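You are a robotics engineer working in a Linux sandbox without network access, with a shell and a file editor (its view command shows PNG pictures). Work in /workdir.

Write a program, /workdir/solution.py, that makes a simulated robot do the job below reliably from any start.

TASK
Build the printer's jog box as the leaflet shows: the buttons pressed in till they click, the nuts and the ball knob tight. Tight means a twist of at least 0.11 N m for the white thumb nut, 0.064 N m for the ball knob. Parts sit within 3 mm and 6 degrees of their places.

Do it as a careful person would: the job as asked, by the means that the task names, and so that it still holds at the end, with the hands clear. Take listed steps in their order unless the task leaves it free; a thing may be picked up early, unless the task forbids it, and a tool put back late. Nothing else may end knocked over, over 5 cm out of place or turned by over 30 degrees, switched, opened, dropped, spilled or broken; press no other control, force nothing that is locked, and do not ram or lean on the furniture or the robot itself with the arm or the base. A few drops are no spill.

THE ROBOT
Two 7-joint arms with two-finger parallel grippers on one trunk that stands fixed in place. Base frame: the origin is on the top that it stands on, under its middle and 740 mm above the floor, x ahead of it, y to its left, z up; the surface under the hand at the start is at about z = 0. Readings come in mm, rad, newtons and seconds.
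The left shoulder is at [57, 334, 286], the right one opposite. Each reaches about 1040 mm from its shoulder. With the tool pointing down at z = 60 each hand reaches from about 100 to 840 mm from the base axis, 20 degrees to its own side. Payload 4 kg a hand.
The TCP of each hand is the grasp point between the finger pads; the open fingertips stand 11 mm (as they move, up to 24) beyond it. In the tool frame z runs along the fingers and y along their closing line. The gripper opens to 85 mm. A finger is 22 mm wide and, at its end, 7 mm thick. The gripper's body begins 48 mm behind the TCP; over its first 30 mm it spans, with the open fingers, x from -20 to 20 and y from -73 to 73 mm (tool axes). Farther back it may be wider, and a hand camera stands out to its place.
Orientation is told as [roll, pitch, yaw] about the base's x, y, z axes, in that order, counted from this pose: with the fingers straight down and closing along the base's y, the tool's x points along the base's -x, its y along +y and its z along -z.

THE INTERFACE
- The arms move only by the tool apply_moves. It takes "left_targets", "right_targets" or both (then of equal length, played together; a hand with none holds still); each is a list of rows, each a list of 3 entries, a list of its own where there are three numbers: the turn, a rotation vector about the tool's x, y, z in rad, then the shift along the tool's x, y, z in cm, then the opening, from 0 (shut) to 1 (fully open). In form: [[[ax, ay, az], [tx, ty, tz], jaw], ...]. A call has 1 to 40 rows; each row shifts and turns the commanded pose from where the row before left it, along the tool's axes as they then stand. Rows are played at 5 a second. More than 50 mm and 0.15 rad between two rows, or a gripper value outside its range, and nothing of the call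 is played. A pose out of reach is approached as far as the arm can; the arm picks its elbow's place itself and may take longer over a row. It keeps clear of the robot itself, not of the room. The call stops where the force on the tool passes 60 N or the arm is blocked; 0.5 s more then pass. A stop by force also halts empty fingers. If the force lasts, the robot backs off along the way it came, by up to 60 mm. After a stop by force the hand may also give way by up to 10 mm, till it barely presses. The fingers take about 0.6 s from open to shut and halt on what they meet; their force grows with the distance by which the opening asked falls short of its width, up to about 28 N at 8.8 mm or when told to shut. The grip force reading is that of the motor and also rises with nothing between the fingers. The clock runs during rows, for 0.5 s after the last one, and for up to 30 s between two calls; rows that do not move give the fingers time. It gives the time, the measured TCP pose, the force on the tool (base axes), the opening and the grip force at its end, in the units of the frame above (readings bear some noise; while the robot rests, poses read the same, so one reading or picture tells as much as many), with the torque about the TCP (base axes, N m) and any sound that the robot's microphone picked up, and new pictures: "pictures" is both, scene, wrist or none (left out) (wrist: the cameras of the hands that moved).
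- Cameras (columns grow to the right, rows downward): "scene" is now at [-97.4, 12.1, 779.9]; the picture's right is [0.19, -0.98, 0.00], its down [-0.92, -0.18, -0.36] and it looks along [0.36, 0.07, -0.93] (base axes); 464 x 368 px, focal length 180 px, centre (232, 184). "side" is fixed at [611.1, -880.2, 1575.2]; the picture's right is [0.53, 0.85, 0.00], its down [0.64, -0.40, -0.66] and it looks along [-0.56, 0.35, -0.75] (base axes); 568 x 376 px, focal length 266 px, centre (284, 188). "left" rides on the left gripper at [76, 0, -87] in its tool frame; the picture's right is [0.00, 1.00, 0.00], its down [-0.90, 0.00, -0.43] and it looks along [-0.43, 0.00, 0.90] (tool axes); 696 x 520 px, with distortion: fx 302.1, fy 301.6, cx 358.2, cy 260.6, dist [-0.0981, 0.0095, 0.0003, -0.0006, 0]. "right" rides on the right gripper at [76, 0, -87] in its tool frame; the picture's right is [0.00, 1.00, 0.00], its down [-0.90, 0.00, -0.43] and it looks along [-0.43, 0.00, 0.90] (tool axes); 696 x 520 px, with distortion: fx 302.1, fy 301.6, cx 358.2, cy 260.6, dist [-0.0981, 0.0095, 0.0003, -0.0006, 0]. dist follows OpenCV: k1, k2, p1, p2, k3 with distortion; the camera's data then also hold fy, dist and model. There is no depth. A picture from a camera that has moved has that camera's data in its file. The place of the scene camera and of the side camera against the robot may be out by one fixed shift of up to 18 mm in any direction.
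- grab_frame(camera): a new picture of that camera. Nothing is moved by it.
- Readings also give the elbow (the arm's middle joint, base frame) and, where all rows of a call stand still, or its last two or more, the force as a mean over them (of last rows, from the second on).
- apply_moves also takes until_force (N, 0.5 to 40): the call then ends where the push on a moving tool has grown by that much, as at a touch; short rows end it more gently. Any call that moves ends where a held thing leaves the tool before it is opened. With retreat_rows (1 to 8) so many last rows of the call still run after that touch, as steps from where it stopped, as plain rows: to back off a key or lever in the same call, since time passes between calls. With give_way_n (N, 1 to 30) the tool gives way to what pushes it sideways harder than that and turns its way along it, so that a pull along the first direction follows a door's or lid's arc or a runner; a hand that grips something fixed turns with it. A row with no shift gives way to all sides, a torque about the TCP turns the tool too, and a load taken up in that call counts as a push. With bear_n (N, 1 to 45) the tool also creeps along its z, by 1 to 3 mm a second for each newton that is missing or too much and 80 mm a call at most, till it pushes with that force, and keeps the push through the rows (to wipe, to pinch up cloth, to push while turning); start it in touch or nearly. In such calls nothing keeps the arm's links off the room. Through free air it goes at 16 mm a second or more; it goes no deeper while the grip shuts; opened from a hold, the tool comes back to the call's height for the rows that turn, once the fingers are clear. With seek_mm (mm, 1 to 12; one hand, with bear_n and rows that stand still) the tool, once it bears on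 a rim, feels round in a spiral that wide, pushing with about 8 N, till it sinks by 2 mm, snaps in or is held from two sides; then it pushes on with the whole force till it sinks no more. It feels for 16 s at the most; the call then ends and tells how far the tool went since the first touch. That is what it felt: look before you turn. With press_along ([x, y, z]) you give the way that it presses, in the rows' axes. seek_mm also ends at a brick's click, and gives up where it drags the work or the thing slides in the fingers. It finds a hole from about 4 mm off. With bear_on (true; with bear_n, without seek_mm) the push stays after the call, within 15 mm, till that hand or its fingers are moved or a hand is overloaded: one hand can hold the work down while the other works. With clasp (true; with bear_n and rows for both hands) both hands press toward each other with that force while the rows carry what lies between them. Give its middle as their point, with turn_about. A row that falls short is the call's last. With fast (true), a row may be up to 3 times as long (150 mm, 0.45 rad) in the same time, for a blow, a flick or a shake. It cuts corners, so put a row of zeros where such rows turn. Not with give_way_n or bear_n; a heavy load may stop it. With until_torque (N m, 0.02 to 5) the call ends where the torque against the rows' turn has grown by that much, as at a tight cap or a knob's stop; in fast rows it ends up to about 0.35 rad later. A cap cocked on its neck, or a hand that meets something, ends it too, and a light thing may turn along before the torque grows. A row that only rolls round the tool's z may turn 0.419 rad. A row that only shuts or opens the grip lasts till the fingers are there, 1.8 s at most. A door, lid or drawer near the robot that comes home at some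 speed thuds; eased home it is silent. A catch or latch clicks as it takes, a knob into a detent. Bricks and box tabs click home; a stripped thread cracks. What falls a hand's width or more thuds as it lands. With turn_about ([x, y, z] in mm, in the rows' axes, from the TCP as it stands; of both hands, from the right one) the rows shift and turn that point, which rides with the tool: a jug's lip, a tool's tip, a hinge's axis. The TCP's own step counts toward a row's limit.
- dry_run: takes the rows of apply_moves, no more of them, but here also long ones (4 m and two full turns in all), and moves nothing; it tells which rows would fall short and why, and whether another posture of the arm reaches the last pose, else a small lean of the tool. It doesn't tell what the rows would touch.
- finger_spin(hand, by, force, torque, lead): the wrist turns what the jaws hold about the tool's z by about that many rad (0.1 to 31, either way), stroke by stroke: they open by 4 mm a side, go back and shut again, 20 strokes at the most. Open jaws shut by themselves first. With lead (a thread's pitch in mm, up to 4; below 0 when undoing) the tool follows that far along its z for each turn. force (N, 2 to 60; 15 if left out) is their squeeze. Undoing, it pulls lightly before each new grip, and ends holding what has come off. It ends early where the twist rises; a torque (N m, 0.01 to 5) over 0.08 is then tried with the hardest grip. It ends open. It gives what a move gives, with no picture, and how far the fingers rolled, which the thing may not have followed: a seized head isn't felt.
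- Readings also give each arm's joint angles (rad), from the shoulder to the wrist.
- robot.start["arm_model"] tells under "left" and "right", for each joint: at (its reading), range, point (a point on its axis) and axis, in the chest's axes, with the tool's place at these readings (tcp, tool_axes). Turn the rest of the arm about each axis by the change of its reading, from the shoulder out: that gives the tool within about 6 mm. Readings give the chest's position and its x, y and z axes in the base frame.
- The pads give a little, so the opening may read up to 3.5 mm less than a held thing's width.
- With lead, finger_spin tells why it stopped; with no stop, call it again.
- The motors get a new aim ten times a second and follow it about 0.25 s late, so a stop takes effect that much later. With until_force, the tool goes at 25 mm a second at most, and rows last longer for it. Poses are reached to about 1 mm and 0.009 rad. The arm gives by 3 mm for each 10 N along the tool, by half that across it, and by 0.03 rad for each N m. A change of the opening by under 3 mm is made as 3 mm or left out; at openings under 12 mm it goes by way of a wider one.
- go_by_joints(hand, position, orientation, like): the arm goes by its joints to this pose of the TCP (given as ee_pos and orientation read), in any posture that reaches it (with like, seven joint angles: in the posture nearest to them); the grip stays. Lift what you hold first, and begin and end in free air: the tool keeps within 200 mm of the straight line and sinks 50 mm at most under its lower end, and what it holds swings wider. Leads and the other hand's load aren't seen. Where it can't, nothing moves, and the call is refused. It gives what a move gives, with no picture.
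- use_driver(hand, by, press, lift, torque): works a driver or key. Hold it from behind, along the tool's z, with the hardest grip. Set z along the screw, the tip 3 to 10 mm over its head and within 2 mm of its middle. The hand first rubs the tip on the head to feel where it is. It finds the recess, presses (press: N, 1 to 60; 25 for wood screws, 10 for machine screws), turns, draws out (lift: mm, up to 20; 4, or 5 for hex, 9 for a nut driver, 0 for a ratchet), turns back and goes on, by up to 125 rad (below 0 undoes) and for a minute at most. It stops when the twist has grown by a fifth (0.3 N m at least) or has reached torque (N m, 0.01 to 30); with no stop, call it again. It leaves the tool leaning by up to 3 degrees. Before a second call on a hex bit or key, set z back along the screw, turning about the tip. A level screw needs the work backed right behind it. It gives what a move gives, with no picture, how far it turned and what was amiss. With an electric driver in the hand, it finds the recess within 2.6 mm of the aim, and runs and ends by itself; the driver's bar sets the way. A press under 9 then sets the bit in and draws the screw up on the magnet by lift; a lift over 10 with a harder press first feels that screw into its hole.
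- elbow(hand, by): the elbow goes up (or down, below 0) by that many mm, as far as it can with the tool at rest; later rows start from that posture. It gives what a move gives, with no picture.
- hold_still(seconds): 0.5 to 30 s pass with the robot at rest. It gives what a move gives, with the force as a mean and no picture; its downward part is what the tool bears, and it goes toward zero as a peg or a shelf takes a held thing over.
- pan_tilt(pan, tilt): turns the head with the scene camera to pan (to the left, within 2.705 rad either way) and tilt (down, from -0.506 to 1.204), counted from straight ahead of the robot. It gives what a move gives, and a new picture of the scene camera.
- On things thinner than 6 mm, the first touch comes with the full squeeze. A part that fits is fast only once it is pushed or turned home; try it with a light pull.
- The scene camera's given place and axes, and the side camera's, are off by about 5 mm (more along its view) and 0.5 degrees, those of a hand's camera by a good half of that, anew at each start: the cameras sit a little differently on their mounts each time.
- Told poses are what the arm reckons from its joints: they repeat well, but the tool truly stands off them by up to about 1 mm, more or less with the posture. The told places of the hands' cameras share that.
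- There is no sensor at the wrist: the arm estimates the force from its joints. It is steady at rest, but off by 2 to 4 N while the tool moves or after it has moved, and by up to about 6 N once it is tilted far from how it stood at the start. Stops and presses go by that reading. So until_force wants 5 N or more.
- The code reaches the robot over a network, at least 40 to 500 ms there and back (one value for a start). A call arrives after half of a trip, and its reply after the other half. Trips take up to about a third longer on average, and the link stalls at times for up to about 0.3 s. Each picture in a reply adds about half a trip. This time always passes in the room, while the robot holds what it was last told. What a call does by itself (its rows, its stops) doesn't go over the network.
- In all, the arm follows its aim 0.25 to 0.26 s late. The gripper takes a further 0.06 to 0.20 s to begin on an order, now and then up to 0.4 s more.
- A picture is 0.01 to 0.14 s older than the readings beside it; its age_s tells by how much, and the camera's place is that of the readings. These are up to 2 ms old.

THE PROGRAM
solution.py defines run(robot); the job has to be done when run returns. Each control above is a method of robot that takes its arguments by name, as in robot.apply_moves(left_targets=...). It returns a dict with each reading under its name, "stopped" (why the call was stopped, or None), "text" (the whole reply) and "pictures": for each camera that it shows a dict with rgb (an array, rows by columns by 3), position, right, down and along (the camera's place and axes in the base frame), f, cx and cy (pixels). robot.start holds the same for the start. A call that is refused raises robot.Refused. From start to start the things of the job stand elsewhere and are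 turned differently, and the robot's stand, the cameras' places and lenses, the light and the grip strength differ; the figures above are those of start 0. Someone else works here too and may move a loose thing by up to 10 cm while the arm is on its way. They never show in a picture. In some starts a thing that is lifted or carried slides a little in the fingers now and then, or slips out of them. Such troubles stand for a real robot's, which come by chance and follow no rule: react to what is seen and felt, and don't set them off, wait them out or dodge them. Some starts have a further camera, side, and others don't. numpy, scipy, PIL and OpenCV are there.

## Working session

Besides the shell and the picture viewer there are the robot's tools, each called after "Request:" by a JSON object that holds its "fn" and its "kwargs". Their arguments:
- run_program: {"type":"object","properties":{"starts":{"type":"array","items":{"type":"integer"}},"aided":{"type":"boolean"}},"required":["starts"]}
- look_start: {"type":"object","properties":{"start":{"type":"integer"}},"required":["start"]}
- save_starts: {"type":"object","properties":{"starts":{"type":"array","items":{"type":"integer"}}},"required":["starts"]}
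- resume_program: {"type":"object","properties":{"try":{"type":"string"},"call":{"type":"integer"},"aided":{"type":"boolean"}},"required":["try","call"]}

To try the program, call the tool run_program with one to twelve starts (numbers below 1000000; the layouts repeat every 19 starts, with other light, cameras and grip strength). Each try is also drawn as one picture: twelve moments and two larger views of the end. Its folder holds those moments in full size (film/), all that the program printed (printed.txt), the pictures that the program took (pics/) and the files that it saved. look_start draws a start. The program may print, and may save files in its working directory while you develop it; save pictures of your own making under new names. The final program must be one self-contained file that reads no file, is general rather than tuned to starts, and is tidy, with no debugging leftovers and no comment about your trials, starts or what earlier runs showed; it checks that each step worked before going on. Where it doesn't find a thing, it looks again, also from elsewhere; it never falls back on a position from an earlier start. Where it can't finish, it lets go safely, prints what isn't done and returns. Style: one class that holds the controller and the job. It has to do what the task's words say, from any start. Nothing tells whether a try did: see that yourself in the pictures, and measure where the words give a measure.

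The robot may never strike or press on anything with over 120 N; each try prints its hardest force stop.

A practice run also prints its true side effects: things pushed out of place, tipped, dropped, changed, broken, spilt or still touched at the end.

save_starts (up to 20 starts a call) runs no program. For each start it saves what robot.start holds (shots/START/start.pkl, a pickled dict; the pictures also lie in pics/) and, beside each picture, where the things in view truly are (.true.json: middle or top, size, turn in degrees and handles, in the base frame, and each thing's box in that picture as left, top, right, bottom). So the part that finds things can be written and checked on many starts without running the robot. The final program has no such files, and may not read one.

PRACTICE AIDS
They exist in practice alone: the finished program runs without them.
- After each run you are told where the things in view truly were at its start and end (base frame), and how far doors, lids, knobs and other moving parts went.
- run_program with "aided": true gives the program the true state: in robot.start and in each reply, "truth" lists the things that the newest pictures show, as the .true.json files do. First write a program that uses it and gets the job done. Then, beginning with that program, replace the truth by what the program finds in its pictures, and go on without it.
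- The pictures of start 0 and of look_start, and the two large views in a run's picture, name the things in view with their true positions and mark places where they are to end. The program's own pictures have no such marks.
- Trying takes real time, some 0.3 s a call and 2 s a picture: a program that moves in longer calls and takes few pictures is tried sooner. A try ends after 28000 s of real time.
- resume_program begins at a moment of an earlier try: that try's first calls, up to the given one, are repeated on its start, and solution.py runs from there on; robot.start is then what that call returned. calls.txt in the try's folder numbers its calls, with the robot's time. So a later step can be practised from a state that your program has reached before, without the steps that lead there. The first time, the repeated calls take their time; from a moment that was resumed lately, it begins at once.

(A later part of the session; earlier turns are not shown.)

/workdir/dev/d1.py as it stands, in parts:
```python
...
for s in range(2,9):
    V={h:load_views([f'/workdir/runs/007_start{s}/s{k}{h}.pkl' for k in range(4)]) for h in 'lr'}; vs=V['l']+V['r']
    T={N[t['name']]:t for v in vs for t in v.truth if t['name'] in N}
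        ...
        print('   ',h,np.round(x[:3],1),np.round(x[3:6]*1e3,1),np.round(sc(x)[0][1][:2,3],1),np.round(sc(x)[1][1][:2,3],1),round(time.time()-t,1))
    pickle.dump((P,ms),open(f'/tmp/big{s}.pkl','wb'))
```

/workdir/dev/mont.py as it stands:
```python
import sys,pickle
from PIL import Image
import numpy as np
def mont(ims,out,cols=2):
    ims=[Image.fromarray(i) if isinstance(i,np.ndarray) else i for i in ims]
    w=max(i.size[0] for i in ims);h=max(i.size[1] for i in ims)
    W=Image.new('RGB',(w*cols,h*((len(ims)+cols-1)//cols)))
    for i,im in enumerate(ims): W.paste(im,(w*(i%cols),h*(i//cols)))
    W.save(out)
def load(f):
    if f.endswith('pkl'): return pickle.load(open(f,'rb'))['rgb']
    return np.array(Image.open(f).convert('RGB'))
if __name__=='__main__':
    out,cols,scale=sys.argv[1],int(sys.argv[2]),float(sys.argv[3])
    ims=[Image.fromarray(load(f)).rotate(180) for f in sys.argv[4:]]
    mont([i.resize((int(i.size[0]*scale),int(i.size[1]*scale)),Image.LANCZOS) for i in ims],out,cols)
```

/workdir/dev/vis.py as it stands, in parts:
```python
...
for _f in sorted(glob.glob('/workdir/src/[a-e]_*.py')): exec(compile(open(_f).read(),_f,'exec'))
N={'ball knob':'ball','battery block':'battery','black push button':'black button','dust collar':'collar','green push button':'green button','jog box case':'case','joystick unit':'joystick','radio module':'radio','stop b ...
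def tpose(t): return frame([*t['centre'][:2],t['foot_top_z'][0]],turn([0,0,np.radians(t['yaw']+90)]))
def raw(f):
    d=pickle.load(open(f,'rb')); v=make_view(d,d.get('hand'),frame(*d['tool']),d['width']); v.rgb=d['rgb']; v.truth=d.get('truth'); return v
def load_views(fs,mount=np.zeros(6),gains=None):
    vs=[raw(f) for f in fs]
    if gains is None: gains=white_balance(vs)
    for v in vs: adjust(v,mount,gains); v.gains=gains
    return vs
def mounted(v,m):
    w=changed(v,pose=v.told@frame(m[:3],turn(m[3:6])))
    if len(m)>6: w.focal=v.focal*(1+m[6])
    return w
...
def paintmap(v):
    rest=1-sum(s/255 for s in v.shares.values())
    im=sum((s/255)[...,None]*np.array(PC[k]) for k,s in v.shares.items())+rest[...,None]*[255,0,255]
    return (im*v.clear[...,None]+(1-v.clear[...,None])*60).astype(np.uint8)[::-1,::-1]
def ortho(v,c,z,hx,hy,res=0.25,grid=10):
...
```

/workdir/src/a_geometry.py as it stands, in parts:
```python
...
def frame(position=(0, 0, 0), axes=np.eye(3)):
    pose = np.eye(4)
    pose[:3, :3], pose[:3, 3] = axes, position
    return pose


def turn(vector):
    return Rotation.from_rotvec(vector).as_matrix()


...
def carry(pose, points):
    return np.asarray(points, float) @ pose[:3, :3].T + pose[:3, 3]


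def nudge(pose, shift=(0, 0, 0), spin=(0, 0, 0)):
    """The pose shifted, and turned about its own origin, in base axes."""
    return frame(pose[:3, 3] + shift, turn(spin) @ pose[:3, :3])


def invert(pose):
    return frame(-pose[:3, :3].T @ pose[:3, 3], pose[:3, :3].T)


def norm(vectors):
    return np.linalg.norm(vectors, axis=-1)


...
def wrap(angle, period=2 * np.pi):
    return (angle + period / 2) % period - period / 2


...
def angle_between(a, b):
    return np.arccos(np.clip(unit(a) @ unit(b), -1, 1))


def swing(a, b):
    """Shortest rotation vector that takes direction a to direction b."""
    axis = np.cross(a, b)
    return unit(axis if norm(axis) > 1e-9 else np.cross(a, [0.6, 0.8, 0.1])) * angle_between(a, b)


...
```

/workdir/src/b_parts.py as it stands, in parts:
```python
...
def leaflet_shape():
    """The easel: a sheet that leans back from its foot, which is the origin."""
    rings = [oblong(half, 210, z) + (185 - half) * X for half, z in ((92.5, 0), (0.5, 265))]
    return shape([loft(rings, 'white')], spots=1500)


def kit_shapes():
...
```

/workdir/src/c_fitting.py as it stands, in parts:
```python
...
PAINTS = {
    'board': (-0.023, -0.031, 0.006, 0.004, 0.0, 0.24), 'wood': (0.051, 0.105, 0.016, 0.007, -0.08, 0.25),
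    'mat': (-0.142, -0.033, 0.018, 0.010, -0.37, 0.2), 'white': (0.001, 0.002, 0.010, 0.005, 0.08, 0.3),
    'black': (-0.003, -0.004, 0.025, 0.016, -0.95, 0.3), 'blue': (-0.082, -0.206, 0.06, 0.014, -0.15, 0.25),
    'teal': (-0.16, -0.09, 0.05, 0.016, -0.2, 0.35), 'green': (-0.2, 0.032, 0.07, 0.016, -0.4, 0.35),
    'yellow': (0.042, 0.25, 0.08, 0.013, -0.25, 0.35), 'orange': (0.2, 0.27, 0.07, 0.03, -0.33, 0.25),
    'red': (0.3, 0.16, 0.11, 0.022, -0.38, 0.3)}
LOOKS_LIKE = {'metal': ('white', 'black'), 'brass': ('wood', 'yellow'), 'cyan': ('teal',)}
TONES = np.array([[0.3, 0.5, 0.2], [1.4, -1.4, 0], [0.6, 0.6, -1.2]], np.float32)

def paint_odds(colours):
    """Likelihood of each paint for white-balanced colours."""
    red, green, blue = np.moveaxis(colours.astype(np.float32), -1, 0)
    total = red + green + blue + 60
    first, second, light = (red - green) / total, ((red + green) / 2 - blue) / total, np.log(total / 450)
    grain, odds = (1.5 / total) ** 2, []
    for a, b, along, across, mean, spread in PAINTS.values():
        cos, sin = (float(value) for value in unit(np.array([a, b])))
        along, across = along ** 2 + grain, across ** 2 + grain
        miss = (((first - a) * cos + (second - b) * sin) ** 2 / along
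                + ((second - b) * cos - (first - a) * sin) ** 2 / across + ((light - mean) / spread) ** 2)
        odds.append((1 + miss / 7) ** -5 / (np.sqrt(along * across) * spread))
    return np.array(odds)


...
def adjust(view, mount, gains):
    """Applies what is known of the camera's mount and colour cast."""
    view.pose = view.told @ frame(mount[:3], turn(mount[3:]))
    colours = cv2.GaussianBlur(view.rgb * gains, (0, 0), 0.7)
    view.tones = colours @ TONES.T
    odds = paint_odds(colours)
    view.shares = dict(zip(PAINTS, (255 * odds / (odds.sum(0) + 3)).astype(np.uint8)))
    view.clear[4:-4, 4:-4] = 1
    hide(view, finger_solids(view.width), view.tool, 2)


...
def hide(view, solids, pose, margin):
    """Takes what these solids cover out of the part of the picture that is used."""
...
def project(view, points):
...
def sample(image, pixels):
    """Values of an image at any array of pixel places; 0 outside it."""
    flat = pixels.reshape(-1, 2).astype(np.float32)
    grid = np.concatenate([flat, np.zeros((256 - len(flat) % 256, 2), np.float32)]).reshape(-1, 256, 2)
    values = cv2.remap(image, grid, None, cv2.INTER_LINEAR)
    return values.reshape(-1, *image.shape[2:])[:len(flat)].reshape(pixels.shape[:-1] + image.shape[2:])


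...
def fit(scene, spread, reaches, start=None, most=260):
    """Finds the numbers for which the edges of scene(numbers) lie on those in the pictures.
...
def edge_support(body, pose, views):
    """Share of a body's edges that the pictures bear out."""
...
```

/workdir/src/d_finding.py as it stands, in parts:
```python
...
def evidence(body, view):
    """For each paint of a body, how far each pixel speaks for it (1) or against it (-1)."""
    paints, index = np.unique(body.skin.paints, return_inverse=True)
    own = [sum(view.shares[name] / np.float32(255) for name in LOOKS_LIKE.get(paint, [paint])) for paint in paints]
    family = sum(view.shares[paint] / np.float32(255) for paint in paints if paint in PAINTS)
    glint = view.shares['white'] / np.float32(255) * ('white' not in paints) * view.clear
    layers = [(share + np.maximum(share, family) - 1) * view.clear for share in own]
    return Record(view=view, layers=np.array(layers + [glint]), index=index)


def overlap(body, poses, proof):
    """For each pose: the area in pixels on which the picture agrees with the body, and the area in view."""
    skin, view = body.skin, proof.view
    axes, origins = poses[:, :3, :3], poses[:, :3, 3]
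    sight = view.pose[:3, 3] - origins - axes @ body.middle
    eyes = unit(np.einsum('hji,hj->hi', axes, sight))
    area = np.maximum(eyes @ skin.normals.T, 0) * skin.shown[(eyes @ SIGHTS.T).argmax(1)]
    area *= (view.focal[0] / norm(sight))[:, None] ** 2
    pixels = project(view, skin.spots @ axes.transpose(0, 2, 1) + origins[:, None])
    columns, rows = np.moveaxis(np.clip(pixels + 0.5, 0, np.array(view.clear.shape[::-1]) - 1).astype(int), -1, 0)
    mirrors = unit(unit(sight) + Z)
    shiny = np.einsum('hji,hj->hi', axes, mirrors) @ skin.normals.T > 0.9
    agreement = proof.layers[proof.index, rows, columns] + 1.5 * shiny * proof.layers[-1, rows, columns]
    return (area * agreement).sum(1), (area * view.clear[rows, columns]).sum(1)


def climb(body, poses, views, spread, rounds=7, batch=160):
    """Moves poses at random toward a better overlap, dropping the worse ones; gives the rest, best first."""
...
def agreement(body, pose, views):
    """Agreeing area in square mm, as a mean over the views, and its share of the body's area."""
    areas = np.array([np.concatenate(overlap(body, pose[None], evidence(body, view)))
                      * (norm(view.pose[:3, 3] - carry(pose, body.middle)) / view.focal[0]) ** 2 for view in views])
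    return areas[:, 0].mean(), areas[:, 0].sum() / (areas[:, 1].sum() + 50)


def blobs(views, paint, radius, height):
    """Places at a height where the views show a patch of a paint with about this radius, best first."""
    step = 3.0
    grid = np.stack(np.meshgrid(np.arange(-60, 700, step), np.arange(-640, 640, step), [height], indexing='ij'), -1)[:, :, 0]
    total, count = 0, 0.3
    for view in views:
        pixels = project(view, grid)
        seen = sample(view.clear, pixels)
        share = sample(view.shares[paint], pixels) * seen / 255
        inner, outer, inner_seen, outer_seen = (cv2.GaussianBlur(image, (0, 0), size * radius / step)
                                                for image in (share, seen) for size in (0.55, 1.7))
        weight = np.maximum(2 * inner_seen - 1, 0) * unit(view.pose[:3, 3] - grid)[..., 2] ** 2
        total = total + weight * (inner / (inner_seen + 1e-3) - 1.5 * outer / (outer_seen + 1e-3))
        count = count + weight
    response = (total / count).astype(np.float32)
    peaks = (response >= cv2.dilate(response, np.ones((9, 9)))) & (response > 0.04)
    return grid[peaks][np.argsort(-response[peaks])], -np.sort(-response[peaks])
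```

```bash
cd /workdir; sed -i "s/LOOKS_LIKE = {'metal': ('white', 'black'), 'brass': ('wood', 'yellow'), 'cyan': ('teal',)}/LOOKS_LIKE = {'metal': ('white', 'black'), 'brass': ('wood', 'yellow'), 'cyan': ('teal',), 'print': ('white', 'blue')}/" src/c_fitting.py; sed -i "s/loft(rings, 'white')\], spots=1500/loft(rings, 'print')], spots=1500/" src/b_parts.py
cat > dev/d2.py <<'E'
from vis import *
S=kit_shapes()
KEY={'radio':('red',16),'battery':('teal',20),'joystick':('black',24),'nut':('white',12),'white button':('white',14),'green button':('green',14),'yellow button':('yellow',14),'black button':('black',14),'stop button':('red',15),'collar':('black',14),'ball':('orange',16)}
def seeds(kind,place):
    b=S[kind]; out=[]
    spins=[0] if kind not in('radio','battery','joystick') else np.arange(6)*np.pi/6
    axes=[Z]*(8 if len(spins)==1 else 2)+[[np.cos(a),np.sin(a),0.1] for a in np.arange(8)*np.pi/4]*(len(spins)==1)
    for i,ax in enumerate(axes):
        for sp in spins:
            R=turn(swing(Z,np.array(ax,float)))@turn([0,0,sp]); p=np.array(place)
            p[2]=(i%2)*8-(b.corners@R.T)[:,2].min()+(R@b.middle)[2]
            out.append(frame(p-R@b.middle,R))
    return np.array(out)
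for s in [int(a) for a in sys.argv[1:]]:
    P,ms=pickle.load(open(f'/tmp/big{s}.pkl','rb'))
    vs=sum([load_views([f'/workdir/runs/007_start{s}/s{k}{h}.pkl' for k in range(4)],ms[h]) for h in 'lr'],[])
    T=list({(t['name'],tuple(t['centre'])):t for v in vs for t in v.truth if N.get(t['name']) in KEY}.values())
    for v in vs: hide(v,S['leaflet'].solids,P['leaflet'],0)
    t0=time.time(); res=[]
    for kind,(paint,r) in KEY.items():
        pl,st=blobs(vs,paint,r,18)
        for p,q in list(zip(pl,st))[:8]:
            use=sorted([v for v in vs if sample(v.clear,project(v,p+[[0,0,0],[15,0,0],[-15,0,0],[0,15,0],[0,-15,0]])).min()>.5],key=lambda v:norm(v.pose[:3,3]-p))[:4]
            if not use: continue
            pose=climb(S[kind],seeds(kind,p),use,np.array([5,5,3,.2,.2,.2]),rounds=6,batch=48)[0]
            x=fit(lambda x:[(S[kind],nudge(pose,x[:3],x[3:]),v) for v in use],[2,2,2,.1,.1,.1],[3,2,2]); pose=nudge(pose,x[:3],x[3:])
            c=carry(pose,S[kind].middle); t=min(T,key=lambda t:norm(c[:2]-t['centre'][:2])); d=norm(c[:2]-t['centre'][:2])
            tag='OK ' if d<15 and N[t['name']]==kind else ('as '+N[t['name']] if d<25 else 'false')
            ar,fr=agreement(S[kind],pose,use)
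            res.append((kind,tag,np.round(c),q,ar,fr,edge_support(S[kind],pose,use),len(use),d,np.degrees(angle_between(pose[:3,2],Z)),t['tilt']))
    print('start',s,round(time.time()-t0,1),'missing',[(t['name'],t['centre']) for t in T if not any(r[1]=='OK ' and norm(r[2][:2]-t['centre'][:2])<15 for r in res)])
    for r in res:
        if r[1]=='OK ' or r[5]>0.25: print('  %-13s %-16s %-17s blob %.2f area %4.0f fr %.2f edge %.2f n%d d%.1f tilt %.0f/%d'%r)
E
cd dev; python3 d2.py 6 7
```

```text
start 6 5.7 missing []
  radio         OK               [201. 299.  15.]  blob 0.28 area  845 fr 0.44 edge 0.65 n3 d0.5 tilt 3/0
  radio         OK               [197. 301.   7.]  blob 0.25 area  548 fr 0.29 edge 0.39 n3 d4.7 tilt 7/0
  battery       OK               [223. 231.  18.]  blob 0.31 area  972 fr 0.54 edge 0.46 n3 d1.1 tilt 15/0
  battery       OK               [223. 233.  19.]  blob 0.28 area  885 fr 0.50 edge 0.42 n3 d2.5 tilt 13/0
  battery       false            [618. 656.  21.]  blob 0.05 area  977 fr 0.67 edge 0.11 n1 d548.8 tilt 10/0
  joystick      OK               [118. 182.  40.]  blob 0.31 area -261 fr -0.11 edge 0.46 n4 d0.9 tilt 6/0
  joystick      false            [-70. 472.  55.]  blob 0.16 area 1454 fr 0.68 edge 0.10 n2 d321.7 tilt 12/0
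  joystick      false            [  67. -348.   54.] blob 0.15 area  725 fr 0.31 edge 0.07 n2 d122.2 tilt 26/84
  joystick      false            [-63. 556.  57.]  blob 0.15 area 1037 fr 0.54 edge 0.11 n1 d368.6 tilt 19/0
  joystick      false            [-73. 165.  54.]  blob 0.12 area 1432 fr 0.63 edge 0.08 n2 d191.1 tilt 15/0
  nut           as white button  [ 100. -162.   22.] blob 0.46 area  333 fr 0.64 edge 0.39 n4 d1.5 tilt 26/0
  nut           OK               [ 453. -188.   16.] blob 0.31 area  288 fr 0.46 edge 0.46 n4 d0.5 tilt 4/0
  nut           OK               [ 455. -115.   16.] blob 0.30 area  301 fr 0.48 edge 0.46 n4 d0.1 tilt 11/0
  white button  OK               [  99. -164.   20.] blob 0.46 area  175 fr 0.23 edge 0.23 n4 d2.3 tilt 78/0
  green button  OK               [ 170. -283.   14.] blob 0.41 area  689 fr 0.88 edge 0.61 n3 d0.8 tilt 84/84
  yellow button OK               [ 278. -329.   23.] blob 0.44 area  592 fr 0.78 edge 0.53 n4 d0.5 tilt 4/0
  yellow button false            [ 254. -616.   15.] blob 0.09 area  660 fr 0.78 edge 0.21 n1 d289.2 tilt 15/0
  yellow button false            [ 314. -558.   26.] blob 0.06 area  733 fr 0.93 edge 0.09 n3 d232.6 tilt 75/0
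  yellow button false            [ 371. -575.   29.] blob 0.05 area  698 fr 0.88 edge 0.16 n3 d264.4 tilt 8/0
  black button  as collar        [ 493. -337.   10.] blob 0.41 area  282 fr 0.38 edge 0.33 n3 d2.0 tilt 15/20
  black button  OK               [ 307. -261.   21.] blob 0.23 area  360 fr 0.49 edge 0.55 n4 d0.8 tilt 4/0
  black button  as joystick      [117. 181.  22.]  blob 0.22 area  320 fr 0.44 edge 0.25 n4 d1.2 tilt 2/0
  black button  OK               [ 370. -198.   21.] blob 0.22 area  312 fr 0.43 edge 0.53 n4 d1.6 tilt 3/0
  black button  false            [-61. 463.  31.]  blob 0.19 area  631 fr 0.76 edge 0.10 n2 d309.2 tilt 78/0
  black button  false            [ -78. -205.   25.] blob 0.18 area  535 fr 0.68 edge 0.08 n4 d183.8 tilt 97/0
  black button  false            [-65. 167.  35.]  blob 0.17 area  568 fr 0.69 edge 0.07 n2 d182.7 tilt 75/0
  black button  false            [ -71. -150.   33.] blob 0.17 area  471 fr 0.60 edge 0.07 n3 d172.7 tilt 89/0
  stop button   OK               [ 207. -141.   27.] blob 0.26 area  412 fr 0.56 edge 0.61 n4 d0.7 tilt 4/0
  collar        OK               [ 495. -336.   11.] blob 0.41 area  330 fr 0.46 edge 0.65 n3 d1.5 tilt 21/20
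  collar        as joystick      [112. 185.  20.]  blob 0.22 area  261 fr 0.40 edge 0.36 n4 d6.0 tilt 4/0
  collar        false            [-62. 467.  30.]  blob 0.19 area  620 fr 0.75 edge 0.09 n2 d312.3 tilt 74/0
  collar        false            [ -66. -214.   28.] blob 0.18 area  511 fr 0.64 edge 0.08 n4 d174.4 tilt 81/0
  collar        false            [-71. 177.  26.]  blob 0.17 area  584 fr 0.70 edge 0.06 n2 d188.2 tilt 112/0
  collar        false            [ -76. -141.   25.] blob 0.17 area  480 fr 0.57 edge 0.07 n3 d178.5 tilt 72/0
  ball          OK               [ 391. -279.   24.] blob 0.49 area  681 fr 0.76 edge 0.62 n4 d1.6 tilt 3/0
  ball          false            [660. 463.  31.]  blob 0.10 area  781 fr 0.89 edge 0.32 n1 d487.8 tilt 18/0
  ball          false            [655. 493.  33.]  blob 0.09 area  778 fr 0.89 edge 0.20 n1 d493.6 tilt 9/0
start 7 5.1 missing []
  radio         OK               [219. 455.  11.]  blob 0.25 area  475 fr 0.27 edge 0.56 n3 d3.8 tilt 3/0
  radio         OK               [216. 463.   3.]  blob 0.22 area  653 fr 0.35 edge 0.56 n3 d4.4 tilt 5/0
  battery       OK               [ 37. 244.   8.]  blob 0.26 area  504 fr 0.35 edge 0.38 n3 d3.0 tilt 20/0
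  battery       OK               [ 37. 245.  11.]  blob 0.23 area  302 fr 0.23 edge 0.38 n3 d3.5 tilt 23/0
  joystick      OK               [202. 329.  47.]  blob 0.29 area  883 fr 0.38 edge 0.71 n3 d0.4 tilt 1/0
  joystick      false            [  66. -345.   47.] blob 0.15 area  720 fr 0.30 edge 0.07 n2 d91.9 tilt 16/84
  joystick      false            [-12. -24.  56.]  blob 0.09 area 1460 fr 0.78 edge 0.26 n3 d199.7 tilt 17/0
  nut           OK               [448. 164.  13.]  blob 0.36 area  206 fr 0.56 edge 0.52 n4 d3.3 tilt 74/90
  nut           as white button  [ 296. -100.   27.] blob 0.33 area  496 fr 0.83 edge 0.41 n4 d2.4 tilt 63/0
  nut           OK               [ 431. -153.   15.] blob 0.27 area  217 fr 0.35 edge 0.58 n4 d1.3 tilt 1/2
  white button  OK               [ 297. -101.   23.] blob 0.32 area  559 fr 0.75 edge 0.64 n4 d0.9 tilt 0/0
  green button  OK               [ 159. -336.   14.] blob 0.42 area  692 fr 0.88 edge 0.34 n3 d2.2 tilt 79/84
  yellow button OK               [ 250. -331.   15.] blob 0.45 area  617 fr 0.79 edge 0.65 n3 d1.1 tilt 1/0
  yellow button false            [ 202. -558.   19.] blob 0.07 area  683 fr 0.83 edge 0.28 n2 d224.7 tilt 15/84
  black button  OK               [  57. -243.   16.] blob 0.41 area  162 fr 0.20 edge 0.57 n3 d1.0 tilt 14/0
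  black button  as collar        [ 440. -252.   12.] blob 0.40 area  389 fr 0.52 edge 0.38 n3 d2.9 tilt 16/22
  black button  OK               [ 174. -214.   23.] blob 0.34 area  376 fr 0.48 edge 0.65 n4 d0.5 tilt 2/0
  black button  as joystick      [213. 327.  24.]  blob 0.19 area  311 fr 0.39 edge 0.31 n3 d11.2 tilt 4/0
  black button  as joystick      [208. 334.  16.]  blob 0.19 area  325 fr 0.42 edge 0.28 n3 d8.3 tilt 13/0
  black button  false            [ 581. -642.   24.] blob 0.18 area  592 fr 0.70 edge 0.25 n1 d413.7 tilt 113/22
  stop button   OK               [ 164. -119.   28.] blob 0.25 area  606 fr 0.54 edge 0.67 n4 d0.4 tilt 1/0
  collar        as black button  [  57. -246.   14.] blob 0.41 area  194 fr 0.36 edge 0.38 n3 d3.5 tilt 77/0
  collar        OK               [ 442. -251.   11.] blob 0.40 area  435 fr 0.58 edge 0.78 n3 d1.4 tilt 24/22
  collar        as black button  [ 172. -212.   22.] blob 0.34 area  303 fr 0.49 edge 0.38 n4 d2.9 tilt 96/0
  collar        as joystick      [208. 333.  15.]  blob 0.19 area  282 fr 0.36 edge 0.31 n3 d7.3 tilt 10/0
  collar        as joystick      [205. 336.  15.]  blob 0.19 area  317 fr 0.39 edge 0.26 n3 d7.6 tilt 8/0
  collar        false            [ 571. -645.   28.] blob 0.18 area  575 fr 0.66 edge 0.17 n1 d413.2 tilt 78/22
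  collar        false            [358. -12.  11.]  blob 0.15 area  100 fr 0.26 edge 0.30 n4 d107.0 tilt 95/0
  collar        false            [358.  14.  14.]  blob 0.15 area  113 fr 0.30 edge 0.39 n4 d130.3 tilt 93/0
  ball          OK               [ 344. -297.   24.] blob 0.49 area  712 fr 0.80 edge 0.82 n4 d1.1 tilt 9/0
  ball          false            [608. 527.  36.]  blob 0.11 area  795 fr 0.85 edge 0.20 n1 d396.4 tilt 74/0
```

```bash
cd /workdir; cat > dev/d3.py <<'E'
from vis import *
ims=[]
for s,p in [(6,(117,182,20)),(6,(101,-163,14)),(7,(57,-242,14)),(7,(40,244,9)),(7,(218,459,7))]:
    P,ms=pickle.load(open(f'/tmp/big{s}.pkl','rb')); p=np.array(p,float)
    vs=sum([load_views([f'/workdir/runs/007_start{s}/s{k}{h}.pkl' for k in range(4)],ms[h]) for h in 'lr'],[])
    use=sorted([v for v in vs if sample(v.clear,project(v,p+[[0,0,0],[15,0,0],[-15,0,0],[0,15,0],[0,-15,0]])).min()>.5],key=lambda v:norm(v.pose[:3,3]-p))[:3]
    for v in use:
        c=project(v,p); r=30; k=100/r; M=np.array([[-k,0,100+k*c[0]],[0,-k,100+k*c[1]]])
        ims+=[cv2.warpAffine(i,M,(200,200),flags=cv2.INTER_NEAREST) for i in (v.rgb,np.ascontiguousarray(paintmap(v)[::-1,::-1]))]
mont(ims,'/tmp/p.png',6)
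E
cd dev; rm /tmp/p.png; python3 d3.py
```

```text
(no output)
```

View /tmp/p.png

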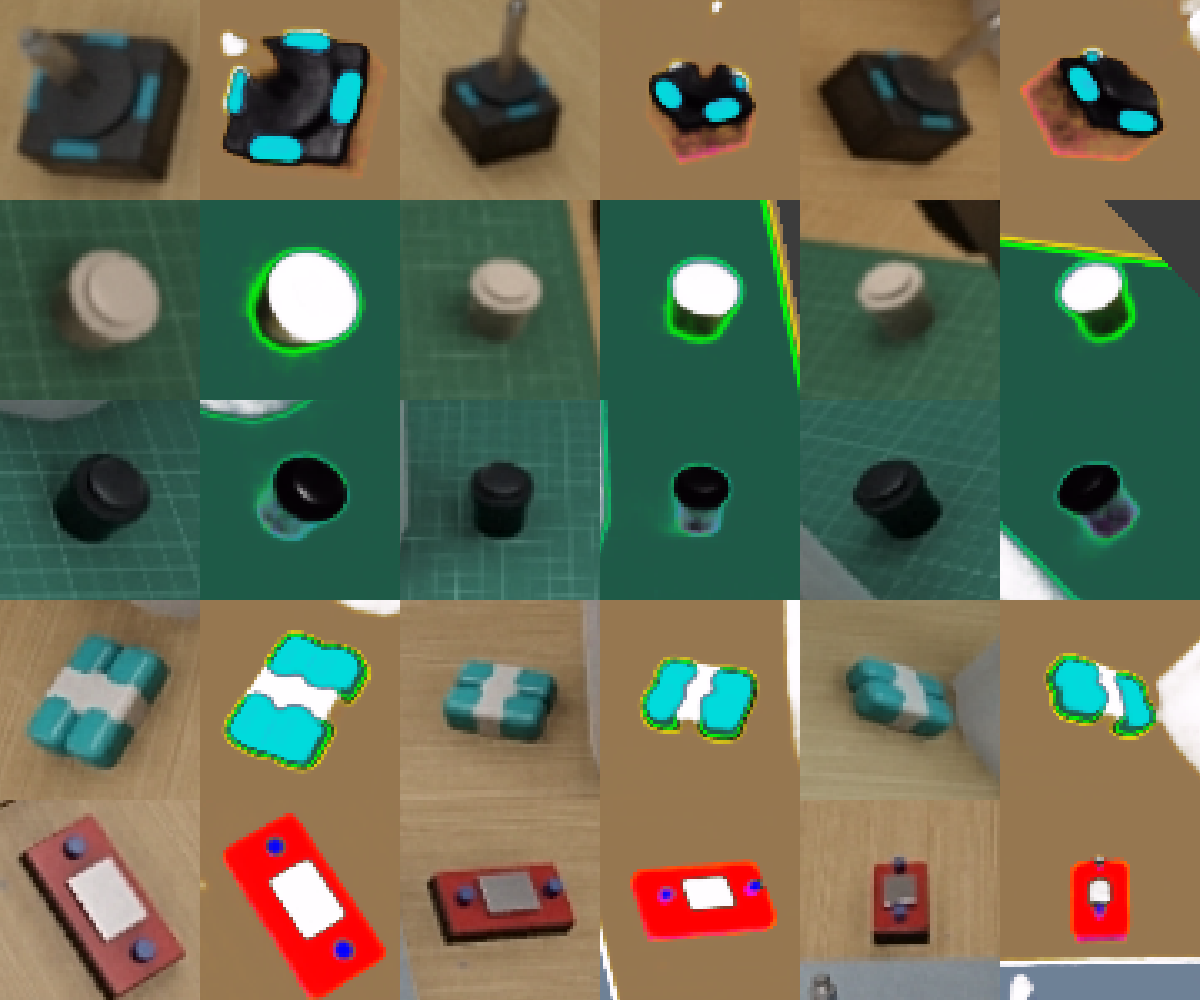

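```bash
cd /workdir; python3 - <<'E'
s=open('src/c_fitting.py').read()
s=s.replace("""'black': (-0.003, -0.004, 0.025, 0.016, -0.95, 0.3), 'blue'""","""'black': (-0.003, -0.004, 0.025, 0.016, -0.85, 0.28), 'dark': (0.01, 0.01, 0.08, 0.06, -1.2, 0.22),
    'blue'""")
s=s.replace("""        miss = (((first - a) * cos + (second - b) * sin) ** 2 / along
                + ((second - b) * cos - (first - a) * sin) ** 2 / across + ((light - mean) / spread) ** 2)
        odds.append((1 + miss / 7) ** -5 / (np.sqrt(along * across) * spread))""","""        miss = (((first - a) * cos + (second - b) * sin) ** 2 / along
                + ((second - b) * cos - (first - a) * sin) ** 2 / across)
        bright = np.exp(-0.5 * np.minimum(((light - mean) / spread) ** 2, 25))
        odds.append((1 + miss / 5) ** -3.5 * bright / (np.sqrt(along * across) * spread))""")
s=s.replace("""    view.shares = dict(zip(PAINTS, (255 * odds / (odds.sum(0) + 3)).astype(np.uint8)))
""","""    view.shares = dict(zip(PAINTS, (255 * odds / (odds.sum(0) + 1)).astype(np.uint8)))
    view.shares['black'] += view.shares.pop('dark')
""")
s=s.replace("[1.4, -1.4, 0], [0.6, 0.6, -1.2]]","[1, -1, 0], [0.5, 0.5, -1]]")
s=s.replace("LOOKS_LIKE = {","GROUNDS = ('board', 'wood', 'mat', 'blue')\nLOOKS_LIKE = {")
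open('src/c_fitting.py','w').write(s)
s=open('src/d_finding.py').read()
a=s.index("    own = [sum"); b=s.index("def overlap")
s=s[:a]+'''    layers = []
    for paint in paints:
        worth = {name: -0.15 for name in view.shares}
        worth.update({name: 0.3 for name in paints if name in worth})
        worth.update({name: -0.3 if paint == 'metal' else -1 for name in GROUNDS})
        worth.update({name: 1 for name in LOOKS_LIKE.get(paint, [paint])})
        layers.append(sum(view.shares[name] * np.float32(value / 255) for name, value in worth.items()))
    glint = view.shares['white'] * np.float32(('white' not in paints) / 255)
    return Record(view=view, layers=np.array(layers + [glint]) * view.clear, index=index)


'''+s[b:]
s=s.replace("+ 1.5 * shiny","+ 0.8 * shiny")
s=s.replace("np.arange(-60, 700, step)","np.arange(0, 680, step)")
open('src/d_finding.py','w').write(s)
s=open('dev/d2.py').read()
s=s.replace("if r[1]=='OK ' or r[5]>0.25:","if (r[1]=='OK ' and (r[6]<0.5 or r[5]<0.5)) or (r[1]!='OK ' and r[6]*r[5]>0.15):")
open('dev/d2.py','w').write(s)
E
cd dev; python3 d2.py 2 3 4 5 6 7 8
```

```text
start 2 5.7 missing []
  radio         OK               [206. 442.   6.]  blob 0.25 area  808 fr 0.46 edge 0.42 n3 d4.5 tilt 10/10
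  joystick      OK               [101. 180.  39.]  blob 0.32 area 1187 fr 0.50 edge 0.63 n4 d1.3 tilt 2/0
  joystick      false            [-12. -32.  53.]  blob 0.15 area 1738 fr 0.79 edge 0.21 n2 d120.5 tilt 15/0
  nut           as white button  [  60. -127.   20.] blob 0.42 area  386 fr 0.64 edge 0.37 n4 d1.2 tilt 12/0
  nut           OK               [473.  27.  16.]  blob 0.28 area  362 fr 0.57 edge 0.45 n3 d1.3 tilt 11/0
  white button  OK               [  60. -128.   16.] blob 0.43 area  367 fr 0.47 edge 0.56 n4 d0.2 tilt 10/0
  yellow button false            [ 249. -564.   17.] blob 0.08 area  722 fr 0.88 edge 0.18 n2 d259.7 tilt 26/0
  black button  as collar        [ 467. -370.    9.] blob 0.41 area  539 fr 0.70 edge 0.33 n2 d2.4 tilt 17/0
  black button  as joystick      [ 98. 183.  17.]  blob 0.16 area  581 fr 0.74 edge 0.25 n4 d4.7 tilt 19/0
  black button  as joystick      [110. 183.  21.]  blob 0.15 area  551 fr 0.70 edge 0.28 n4 d8.6 tilt 9/0
  collar        as black button  [166. -84.  15.]  blob 0.33 area  435 fr 0.55 edge 0.41 n4 d1.7 tilt 29/0
  collar        as black button  [ 268. -309.   17.] blob 0.32 area  414 fr 0.51 edge 0.36 n3 d4.7 tilt 11/0
  collar        as joystick      [109. 183.  18.]  blob 0.15 area  534 fr 0.69 edge 0.22 n4 d7.4 tilt 12/0
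start 3 5.6 missing []
  radio         OK               [256. 378.  11.]  blob 0.29 area  692 fr 0.34 edge 0.42 n3 d1.7 tilt 10/26
  battery       OK               [169. 269.  12.]  blob 0.24 area  773 fr 0.48 edge 0.57 n4 d2.8 tilt 15/14
  joystick      OK               [195. 182.  48.]  blob 0.26 area 1047 fr 0.46 edge 0.60 n4 d1.9 tilt 1/0
  joystick      false            [ -4. -26.  54.]  blob 0.18 area 1448 fr 0.74 edge 0.24 n3 d159.1 tilt 12/0
  nut           as white button  [ 287. -202.   23.] blob 0.42 area  491 fr 0.77 edge 0.28 n4 d3.4 tilt 12/0
  nut           OK               [498.  48.  13.]  blob 0.34 area  268 fr 0.64 edge 0.44 n3 d2.1 tilt 81/90
  nut           OK               [ 484. -192.   15.] blob 0.33 area  352 fr 0.58 edge 0.40 n4 d3.2 tilt 18/2
  white button  OK               [ 289. -204.   26.] blob 0.44 area  574 fr 0.77 edge 0.41 n4 d0.6 tilt 8/0
  yellow button OK               [ 360. -203.   26.] blob 0.37 area  350 fr 0.49 edge 0.58 n4 d1.6 tilt 4/0
  yellow button false            [ 255. -601.   25.] blob 0.08 area  708 fr 0.86 edge 0.25 n2 d244.5 tilt 20/0
  black button  as collar        [ 478. -389.    8.] blob 0.43 area  590 fr 0.79 edge 0.34 n2 d2.9 tilt 21/0
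  black button  false            [ -4. -20.  32.]  blob 0.13 area  657 fr 0.91 edge 0.26 n3 d164.2 tilt 4/0
  collar        as black button  [ 287. -356.   23.] blob 0.32 area  391 fr 0.52 edge 0.44 n4 d2.1 tilt 57/0
  collar        false            [ -4. -18.  31.]  blob 0.13 area  666 fr 0.92 edge 0.21 n3 d165.3 tilt 108/0
  ball          false            [659. 469.  29.]  blob 0.10 area  778 fr 0.93 edge 0.36 n1 d412.1 tilt 80/26
start 4 5.2 missing []
  radio         OK               [176. 312.  14.]  blob 0.27 area  856 fr 0.46 edge 0.48 n3 d1.1 tilt 6/19
  radio         OK               [179. 314.  13.]  blob 0.25 area  689 fr 0.40 edge 0.44 n3 d4.8 tilt 16/19
  battery       OK               [137. 232.  14.]  blob 0.26 area  583 fr 0.36 edge 0.50 n4 d0.8 tilt 21/0
  battery       OK               [137. 231.   9.]  blob 0.26 area  721 fr 0.41 edge 0.56 n4 d0.5 tilt 15/0
  joystick      OK               [269. 246.  48.]  blob 0.20 area 1159 fr 0.49 edge 0.69 n3 d1.0 tilt 1/0
  nut           as white button  [ 214. -133.   29.] blob 0.38 area  424 fr 0.85 edge 0.33 n4 d1.6 tilt 55/0
  nut           OK               [442.   0.  17.]  blob 0.24 area  340 fr 0.58 edge 0.42 n4 d1.6 tilt 23/0
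  yellow button false            [ 255. -603.   23.] blob 0.09 area  722 fr 0.85 edge 0.22 n1 d179.0 tilt 11/0
  black button  as collar        [ 477. -313.   12.] blob 0.44 area  521 fr 0.68 edge 0.36 n3 d1.7 tilt 6/0
  black button  false            [-7. 17. 36.]     blob 0.18 area  352 fr 0.76 edge 0.25 n2 d258.0 tilt 89/0
  collar        as black button  [ 196. -363.   22.] blob 0.38 area  479 fr 0.58 edge 0.35 n3 d1.3 tilt 6/0
  collar        as black button  [ 171. -250.   15.] blob 0.34 area  447 fr 0.53 edge 0.47 n3 d1.5 tilt 17/84
start 5 5.4 missing []
  radio         OK               [217. 274.  17.]  blob 0.25 area  684 fr 0.40 edge 0.42 n4 d4.1 tilt 10/0
  battery       OK               [175. 187.  15.]  blob 0.32 area  916 fr 0.55 edge 0.46 n4 d0.9 tilt 6/10
  battery       false            [561. 641.  28.]  blob 0.12 area 1355 fr 0.71 edge 0.24 n1 d505.9 tilt 27/0
  joystick      false            [ -5. -29.  55.]  blob 0.19 area 1790 fr 0.83 edge 0.23 n3 d203.6 tilt 10/0
  nut           as white button  [ 221. -382.   25.] blob 0.40 area  498 fr 0.78 edge 0.28 n3 d4.1 tilt 61/0
  nut           OK               [456. -28.  16.]  blob 0.27 area  299 fr 0.55 edge 0.33 n4 d0.4 tilt 88/0
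  white button  OK               [ 224. -384.   24.] blob 0.43 area  551 fr 0.73 edge 0.39 n3 d3.0 tilt 13/0
  black button  as collar        [ 374. -291.   11.] blob 0.38 area  498 fr 0.68 edge 0.33 n4 d1.5 tilt 4/0
  black button  as joystick      [179. 110.  13.]  blob 0.22 area  643 fr 0.82 edge 0.28 n4 d17.0 tilt 59/13
  black button  as joystick      [170. 106.  14.]  blob 0.17 area  620 fr 0.79 edge 0.23 n4 d8.2 tilt 8/13
  black button  false            [ -1. -20.  32.]  blob 0.15 area  727 fr 0.92 edge 0.26 n3 d204.7 tilt 3/13
  collar        as black button  [ 119. -192.   15.] blob 0.39 area  448 fr 0.61 edge 0.47 n4 d1.7 tilt 67/0
  collar        as black button  [ 247. -283.   24.] blob 0.33 area  354 fr 0.52 edge 0.48 n4 d2.9 tilt 68/0
  collar        as joystick      [175. 108.  12.]  blob 0.22 area  646 fr 0.83 edge 0.27 n4 d12.9 tilt 17/13
  collar        as joystick      [170. 110.  13.]  blob 0.17 area  615 fr 0.80 edge 0.26 n4 d10.9 tilt 10/13
  collar        false            [ -3. -18.  30.]  blob 0.15 area  747 fr 0.91 edge 0.22 n3 d204.7 tilt 62/13
start 6 5.9 missing []
  battery       OK               [221. 229.  15.]  blob 0.31 area 1087 fr 0.61 edge 0.39 n3 d1.8 tilt 7/0
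  battery       OK               [222. 231.  16.]  blob 0.28 area 1100 fr 0.62 edge 0.40 n3 d0.4 tilt 8/0
  joystick      OK               [119. 181.  41.]  blob 0.35 area 1174 fr 0.52 edge 0.45 n4 d2.1 tilt 8/0
  joystick      false            [ -3. -25.  58.]  blob 0.21 area 1182 fr 0.83 edge 0.23 n3 d172.8 tilt 17/0
  nut           as white button  [  99. -163.   19.] blob 0.46 area  404 fr 0.68 edge 0.34 n4 d1.6 tilt 6/0
  nut           OK               [ 454. -187.   16.] blob 0.32 area  345 fr 0.56 edge 0.48 n4 d0.9 tilt 12/0
  nut           OK               [ 455. -114.   17.] blob 0.31 area  355 fr 0.57 edge 0.45 n4 d0.9 tilt 13/0
  white button  OK               [ 101. -162.   16.] blob 0.46 area  389 fr 0.49 edge 0.57 n4 d0.8 tilt 11/0
  black button  as collar        [ 495. -336.    9.] blob 0.43 area  450 fr 0.60 edge 0.35 n3 d0.9 tilt 76/20
  black button  as joystick      [117. 186.  10.]  blob 0.16 area  624 fr 0.80 edge 0.26 n4 d4.3 tilt 8/0
  black button  as joystick      [115. 183.  13.]  blob 0.16 area  644 fr 0.82 edge 0.25 n4 d2.0 tilt 10/0
  collar        false            [632. 642.  13.]  blob 0.19 area  199 fr 0.51 edge 0.39 n1 d551.0 tilt 42/0
  collar        as joystick      [124. 186.  12.]  blob 0.16 area  584 fr 0.76 edge 0.23 n4 d8.5 tilt 10/0
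  collar        as joystick      [117. 185.   6.]  blob 0.16 area  635 fr 0.82 edge 0.22 n4 d2.6 tilt 29/0
start 7 5.5 missing []
  radio         OK               [216. 459.   6.]  blob 0.24 area  935 fr 0.55 edge 0.48 n3 d2.3 tilt 8/0
  battery       OK               [ 37. 243.   8.]  blob 0.25 area  615 fr 0.38 edge 0.46 n3 d2.9 tilt 8/0
  battery       OK               [ 38. 243.  11.]  blob 0.23 area  609 fr 0.40 edge 0.39 n3 d1.9 tilt 16/0
  joystick      false            [-12. -27.  54.]  blob 0.16 area 1706 fr 0.84 edge 0.20 n3 d198.4 tilt 11/0
  joystick      false            [-8. 25. 54.]     blob 0.11 area 1229 fr 0.59 edge 0.26 n2 d224.2 tilt 24/0
  nut           as white button  [295. -98.  22.]  blob 0.32 area  498 fr 0.79 edge 0.27 n4 d4.1 tilt 31/0
  green button  OK               [ 159. -336.   15.] blob 0.44 area  706 fr 0.90 edge 0.32 n3 d2.5 tilt 75/84
  yellow button false            [ 198. -560.   19.] blob 0.07 area  700 fr 0.87 edge 0.24 n2 d225.8 tilt 70/84
  black button  as collar        [ 441. -251.   10.] blob 0.42 area  520 fr 0.69 edge 0.49 n3 d1.7 tilt 26/22
  black button  as joystick      [211. 328.  23.]  blob 0.20 area  577 fr 0.72 edge 0.30 n3 d9.3 tilt 7/0
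  black button  as joystick      [206. 335.  15.]  blob 0.20 area  593 fr 0.74 edge 0.28 n3 d7.1 tilt 5/0
  collar        as black button  [  56. -244.   14.] blob 0.41 area  580 fr 0.77 edge 0.50 n3 d2.0 tilt 109/0
  collar        as black button  [ 175. -213.   24.] blob 0.36 area  442 fr 0.63 edge 0.47 n4 d1.2 tilt 69/0
  collar        as joystick      [208. 333.  16.]  blob 0.20 area  553 fr 0.70 edge 0.30 n3 d7.4 tilt 10/0
  collar        as joystick      [207. 338.  20.]  blob 0.20 area  582 fr 0.71 edge 0.31 n3 d10.5 tilt 8/0
start 8 5.0 missing []
  radio         OK               [247. 360.  14.]  blob 0.24 area  965 fr 0.49 edge 0.44 n3 d3.9 tilt 11/0
  battery       OK               [121. 154.  17.]  blob 0.30 area  390 fr 0.27 edge 0.40 n4 d4.7 tilt 19/0
  joystick      false            [ -6. -23.  56.]  blob 0.19 area 1428 fr 0.76 edge 0.21 n3 d217.4 tilt 9/0
  nut           as white button  [ 237. -250.   24.] blob 0.42 area  490 fr 0.81 edge 0.29 n4 d3.5 tilt 62/0
  nut           OK               [481.  44.  18.]  blob 0.32 area  330 fr 0.53 edge 0.43 n3 d1.2 tilt 15/0
  nut           OK               [456. -50.  16.]  blob 0.27 area  327 fr 0.52 edge 0.48 n4 d1.7 tilt 6/0
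  green button  OK               [ 345. -233.   25.] blob 0.46 area  582 fr 0.80 edge 0.46 n4 d0.9 tilt 9/0
  yellow button false            [ 252. -610.   19.] blob 0.07 area  723 fr 0.88 edge 0.30 n2 d285.3 tilt 18/0
  yellow button false            [ 369. -571.   28.] blob 0.05 area  730 fr 0.92 edge 0.16 n3 d215.4 tilt 76/0
  black button  as collar        [ 468. -373.   13.] blob 0.44 area  528 fr 0.68 edge 0.34 n2 d1.0 tilt 15/31
  black button  false            [ -1. -22.  31.]  blob 0.19 area  645 fr 0.87 edge 0.22 n3 d213.6 tilt 5/0
  black button  as joystick      [229. 268.  26.]  blob 0.18 area  527 fr 0.67 edge 0.30 n4 d7.8 tilt 7/0
  collar        as black button  [ 129. -221.   14.] blob 0.38 area  476 fr 0.67 edge 0.43 n4 d1.7 tilt 77/0
  collar        as black button  [ 181. -222.   13.] blob 0.28 area  522 fr 0.67 edge 0.44 n4 d1.0 tilt 16/84
  collar        false            [ -4. -20.  32.]  blob 0.19 area  660 fr 0.89 edge 0.19 n3 d213.7 tilt 111/0
  collar        as joystick      [230. 266.  17.]  blob 0.18 area  514 fr 0.67 edge 0.28 n4 d6.3 tilt 9/0
  ball          false            [656. 461.  33.]  blob 0.08 area  869 fr 0.93 edge 0.32 n1 d418.9 tilt 82/0
```

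```bash
cd /workdir
cat > dev/d4.py <<'E'
from vis import *
mR=np.load('/tmp/mR.npy')
best=[]
for f in glob.glob('/workdir/runs/006_start0/*.pkl'):
    v=mounted(raw(f),mR); 
    if v.hand!='right': continue
    P=np.array([[340,260,20],[470,260,20],[340,440,20],[470,440,20.]])
    if sample(v.clear,project(v,P)).min()>.5: best.append((norm(v.pose[:3,3]-P.mean(0)),f,v))
best.sort(key=lambda b:b[0]); print([(round(b[0]),b[1][-22:]) for b in best[:3]])
v=best[0][2]; print(np.round(invert(v.tool)@v.told,4))
v2=mounted(raw('/workdir/runs/004_start0/ball0.pkl'),mR)
vs=[mounted(raw(f),mR) for f in glob.glob('/workdir/runs/004_start0/[sny][tue]*.pkl')]
v2=min([w for w in vs if sample(w.clear,project(w,np.array([[385,-230,8.]])))[0]>.5],key=lambda w:norm(w.pose[:3,3]-[385,-230,8]))
mont([ortho(v,(407,350),20,80,120,res=0.4),ortho(v2,(385,-230),8,40,40,res=0.2)],'/tmp/p.png',2)
E
cd dev; rm /tmp/p.png; python3 d4.py
```

```text
[(320, '/006_start0/t__891.pkl')]
[[-6.00000e-04 -9.03400e-01 -4.28800e-01  7.61337e+01]
 [ 1.00000e+00 -0.00000e+00 -1.30000e-03  7.09600e-01]
 [ 1.10000e-03 -4.28800e-01  9.03400e-01 -8.64318e+01]
 [ 0.00000e+00  0.00000e+00  0.00000e+00  1.00000e+00]]
```

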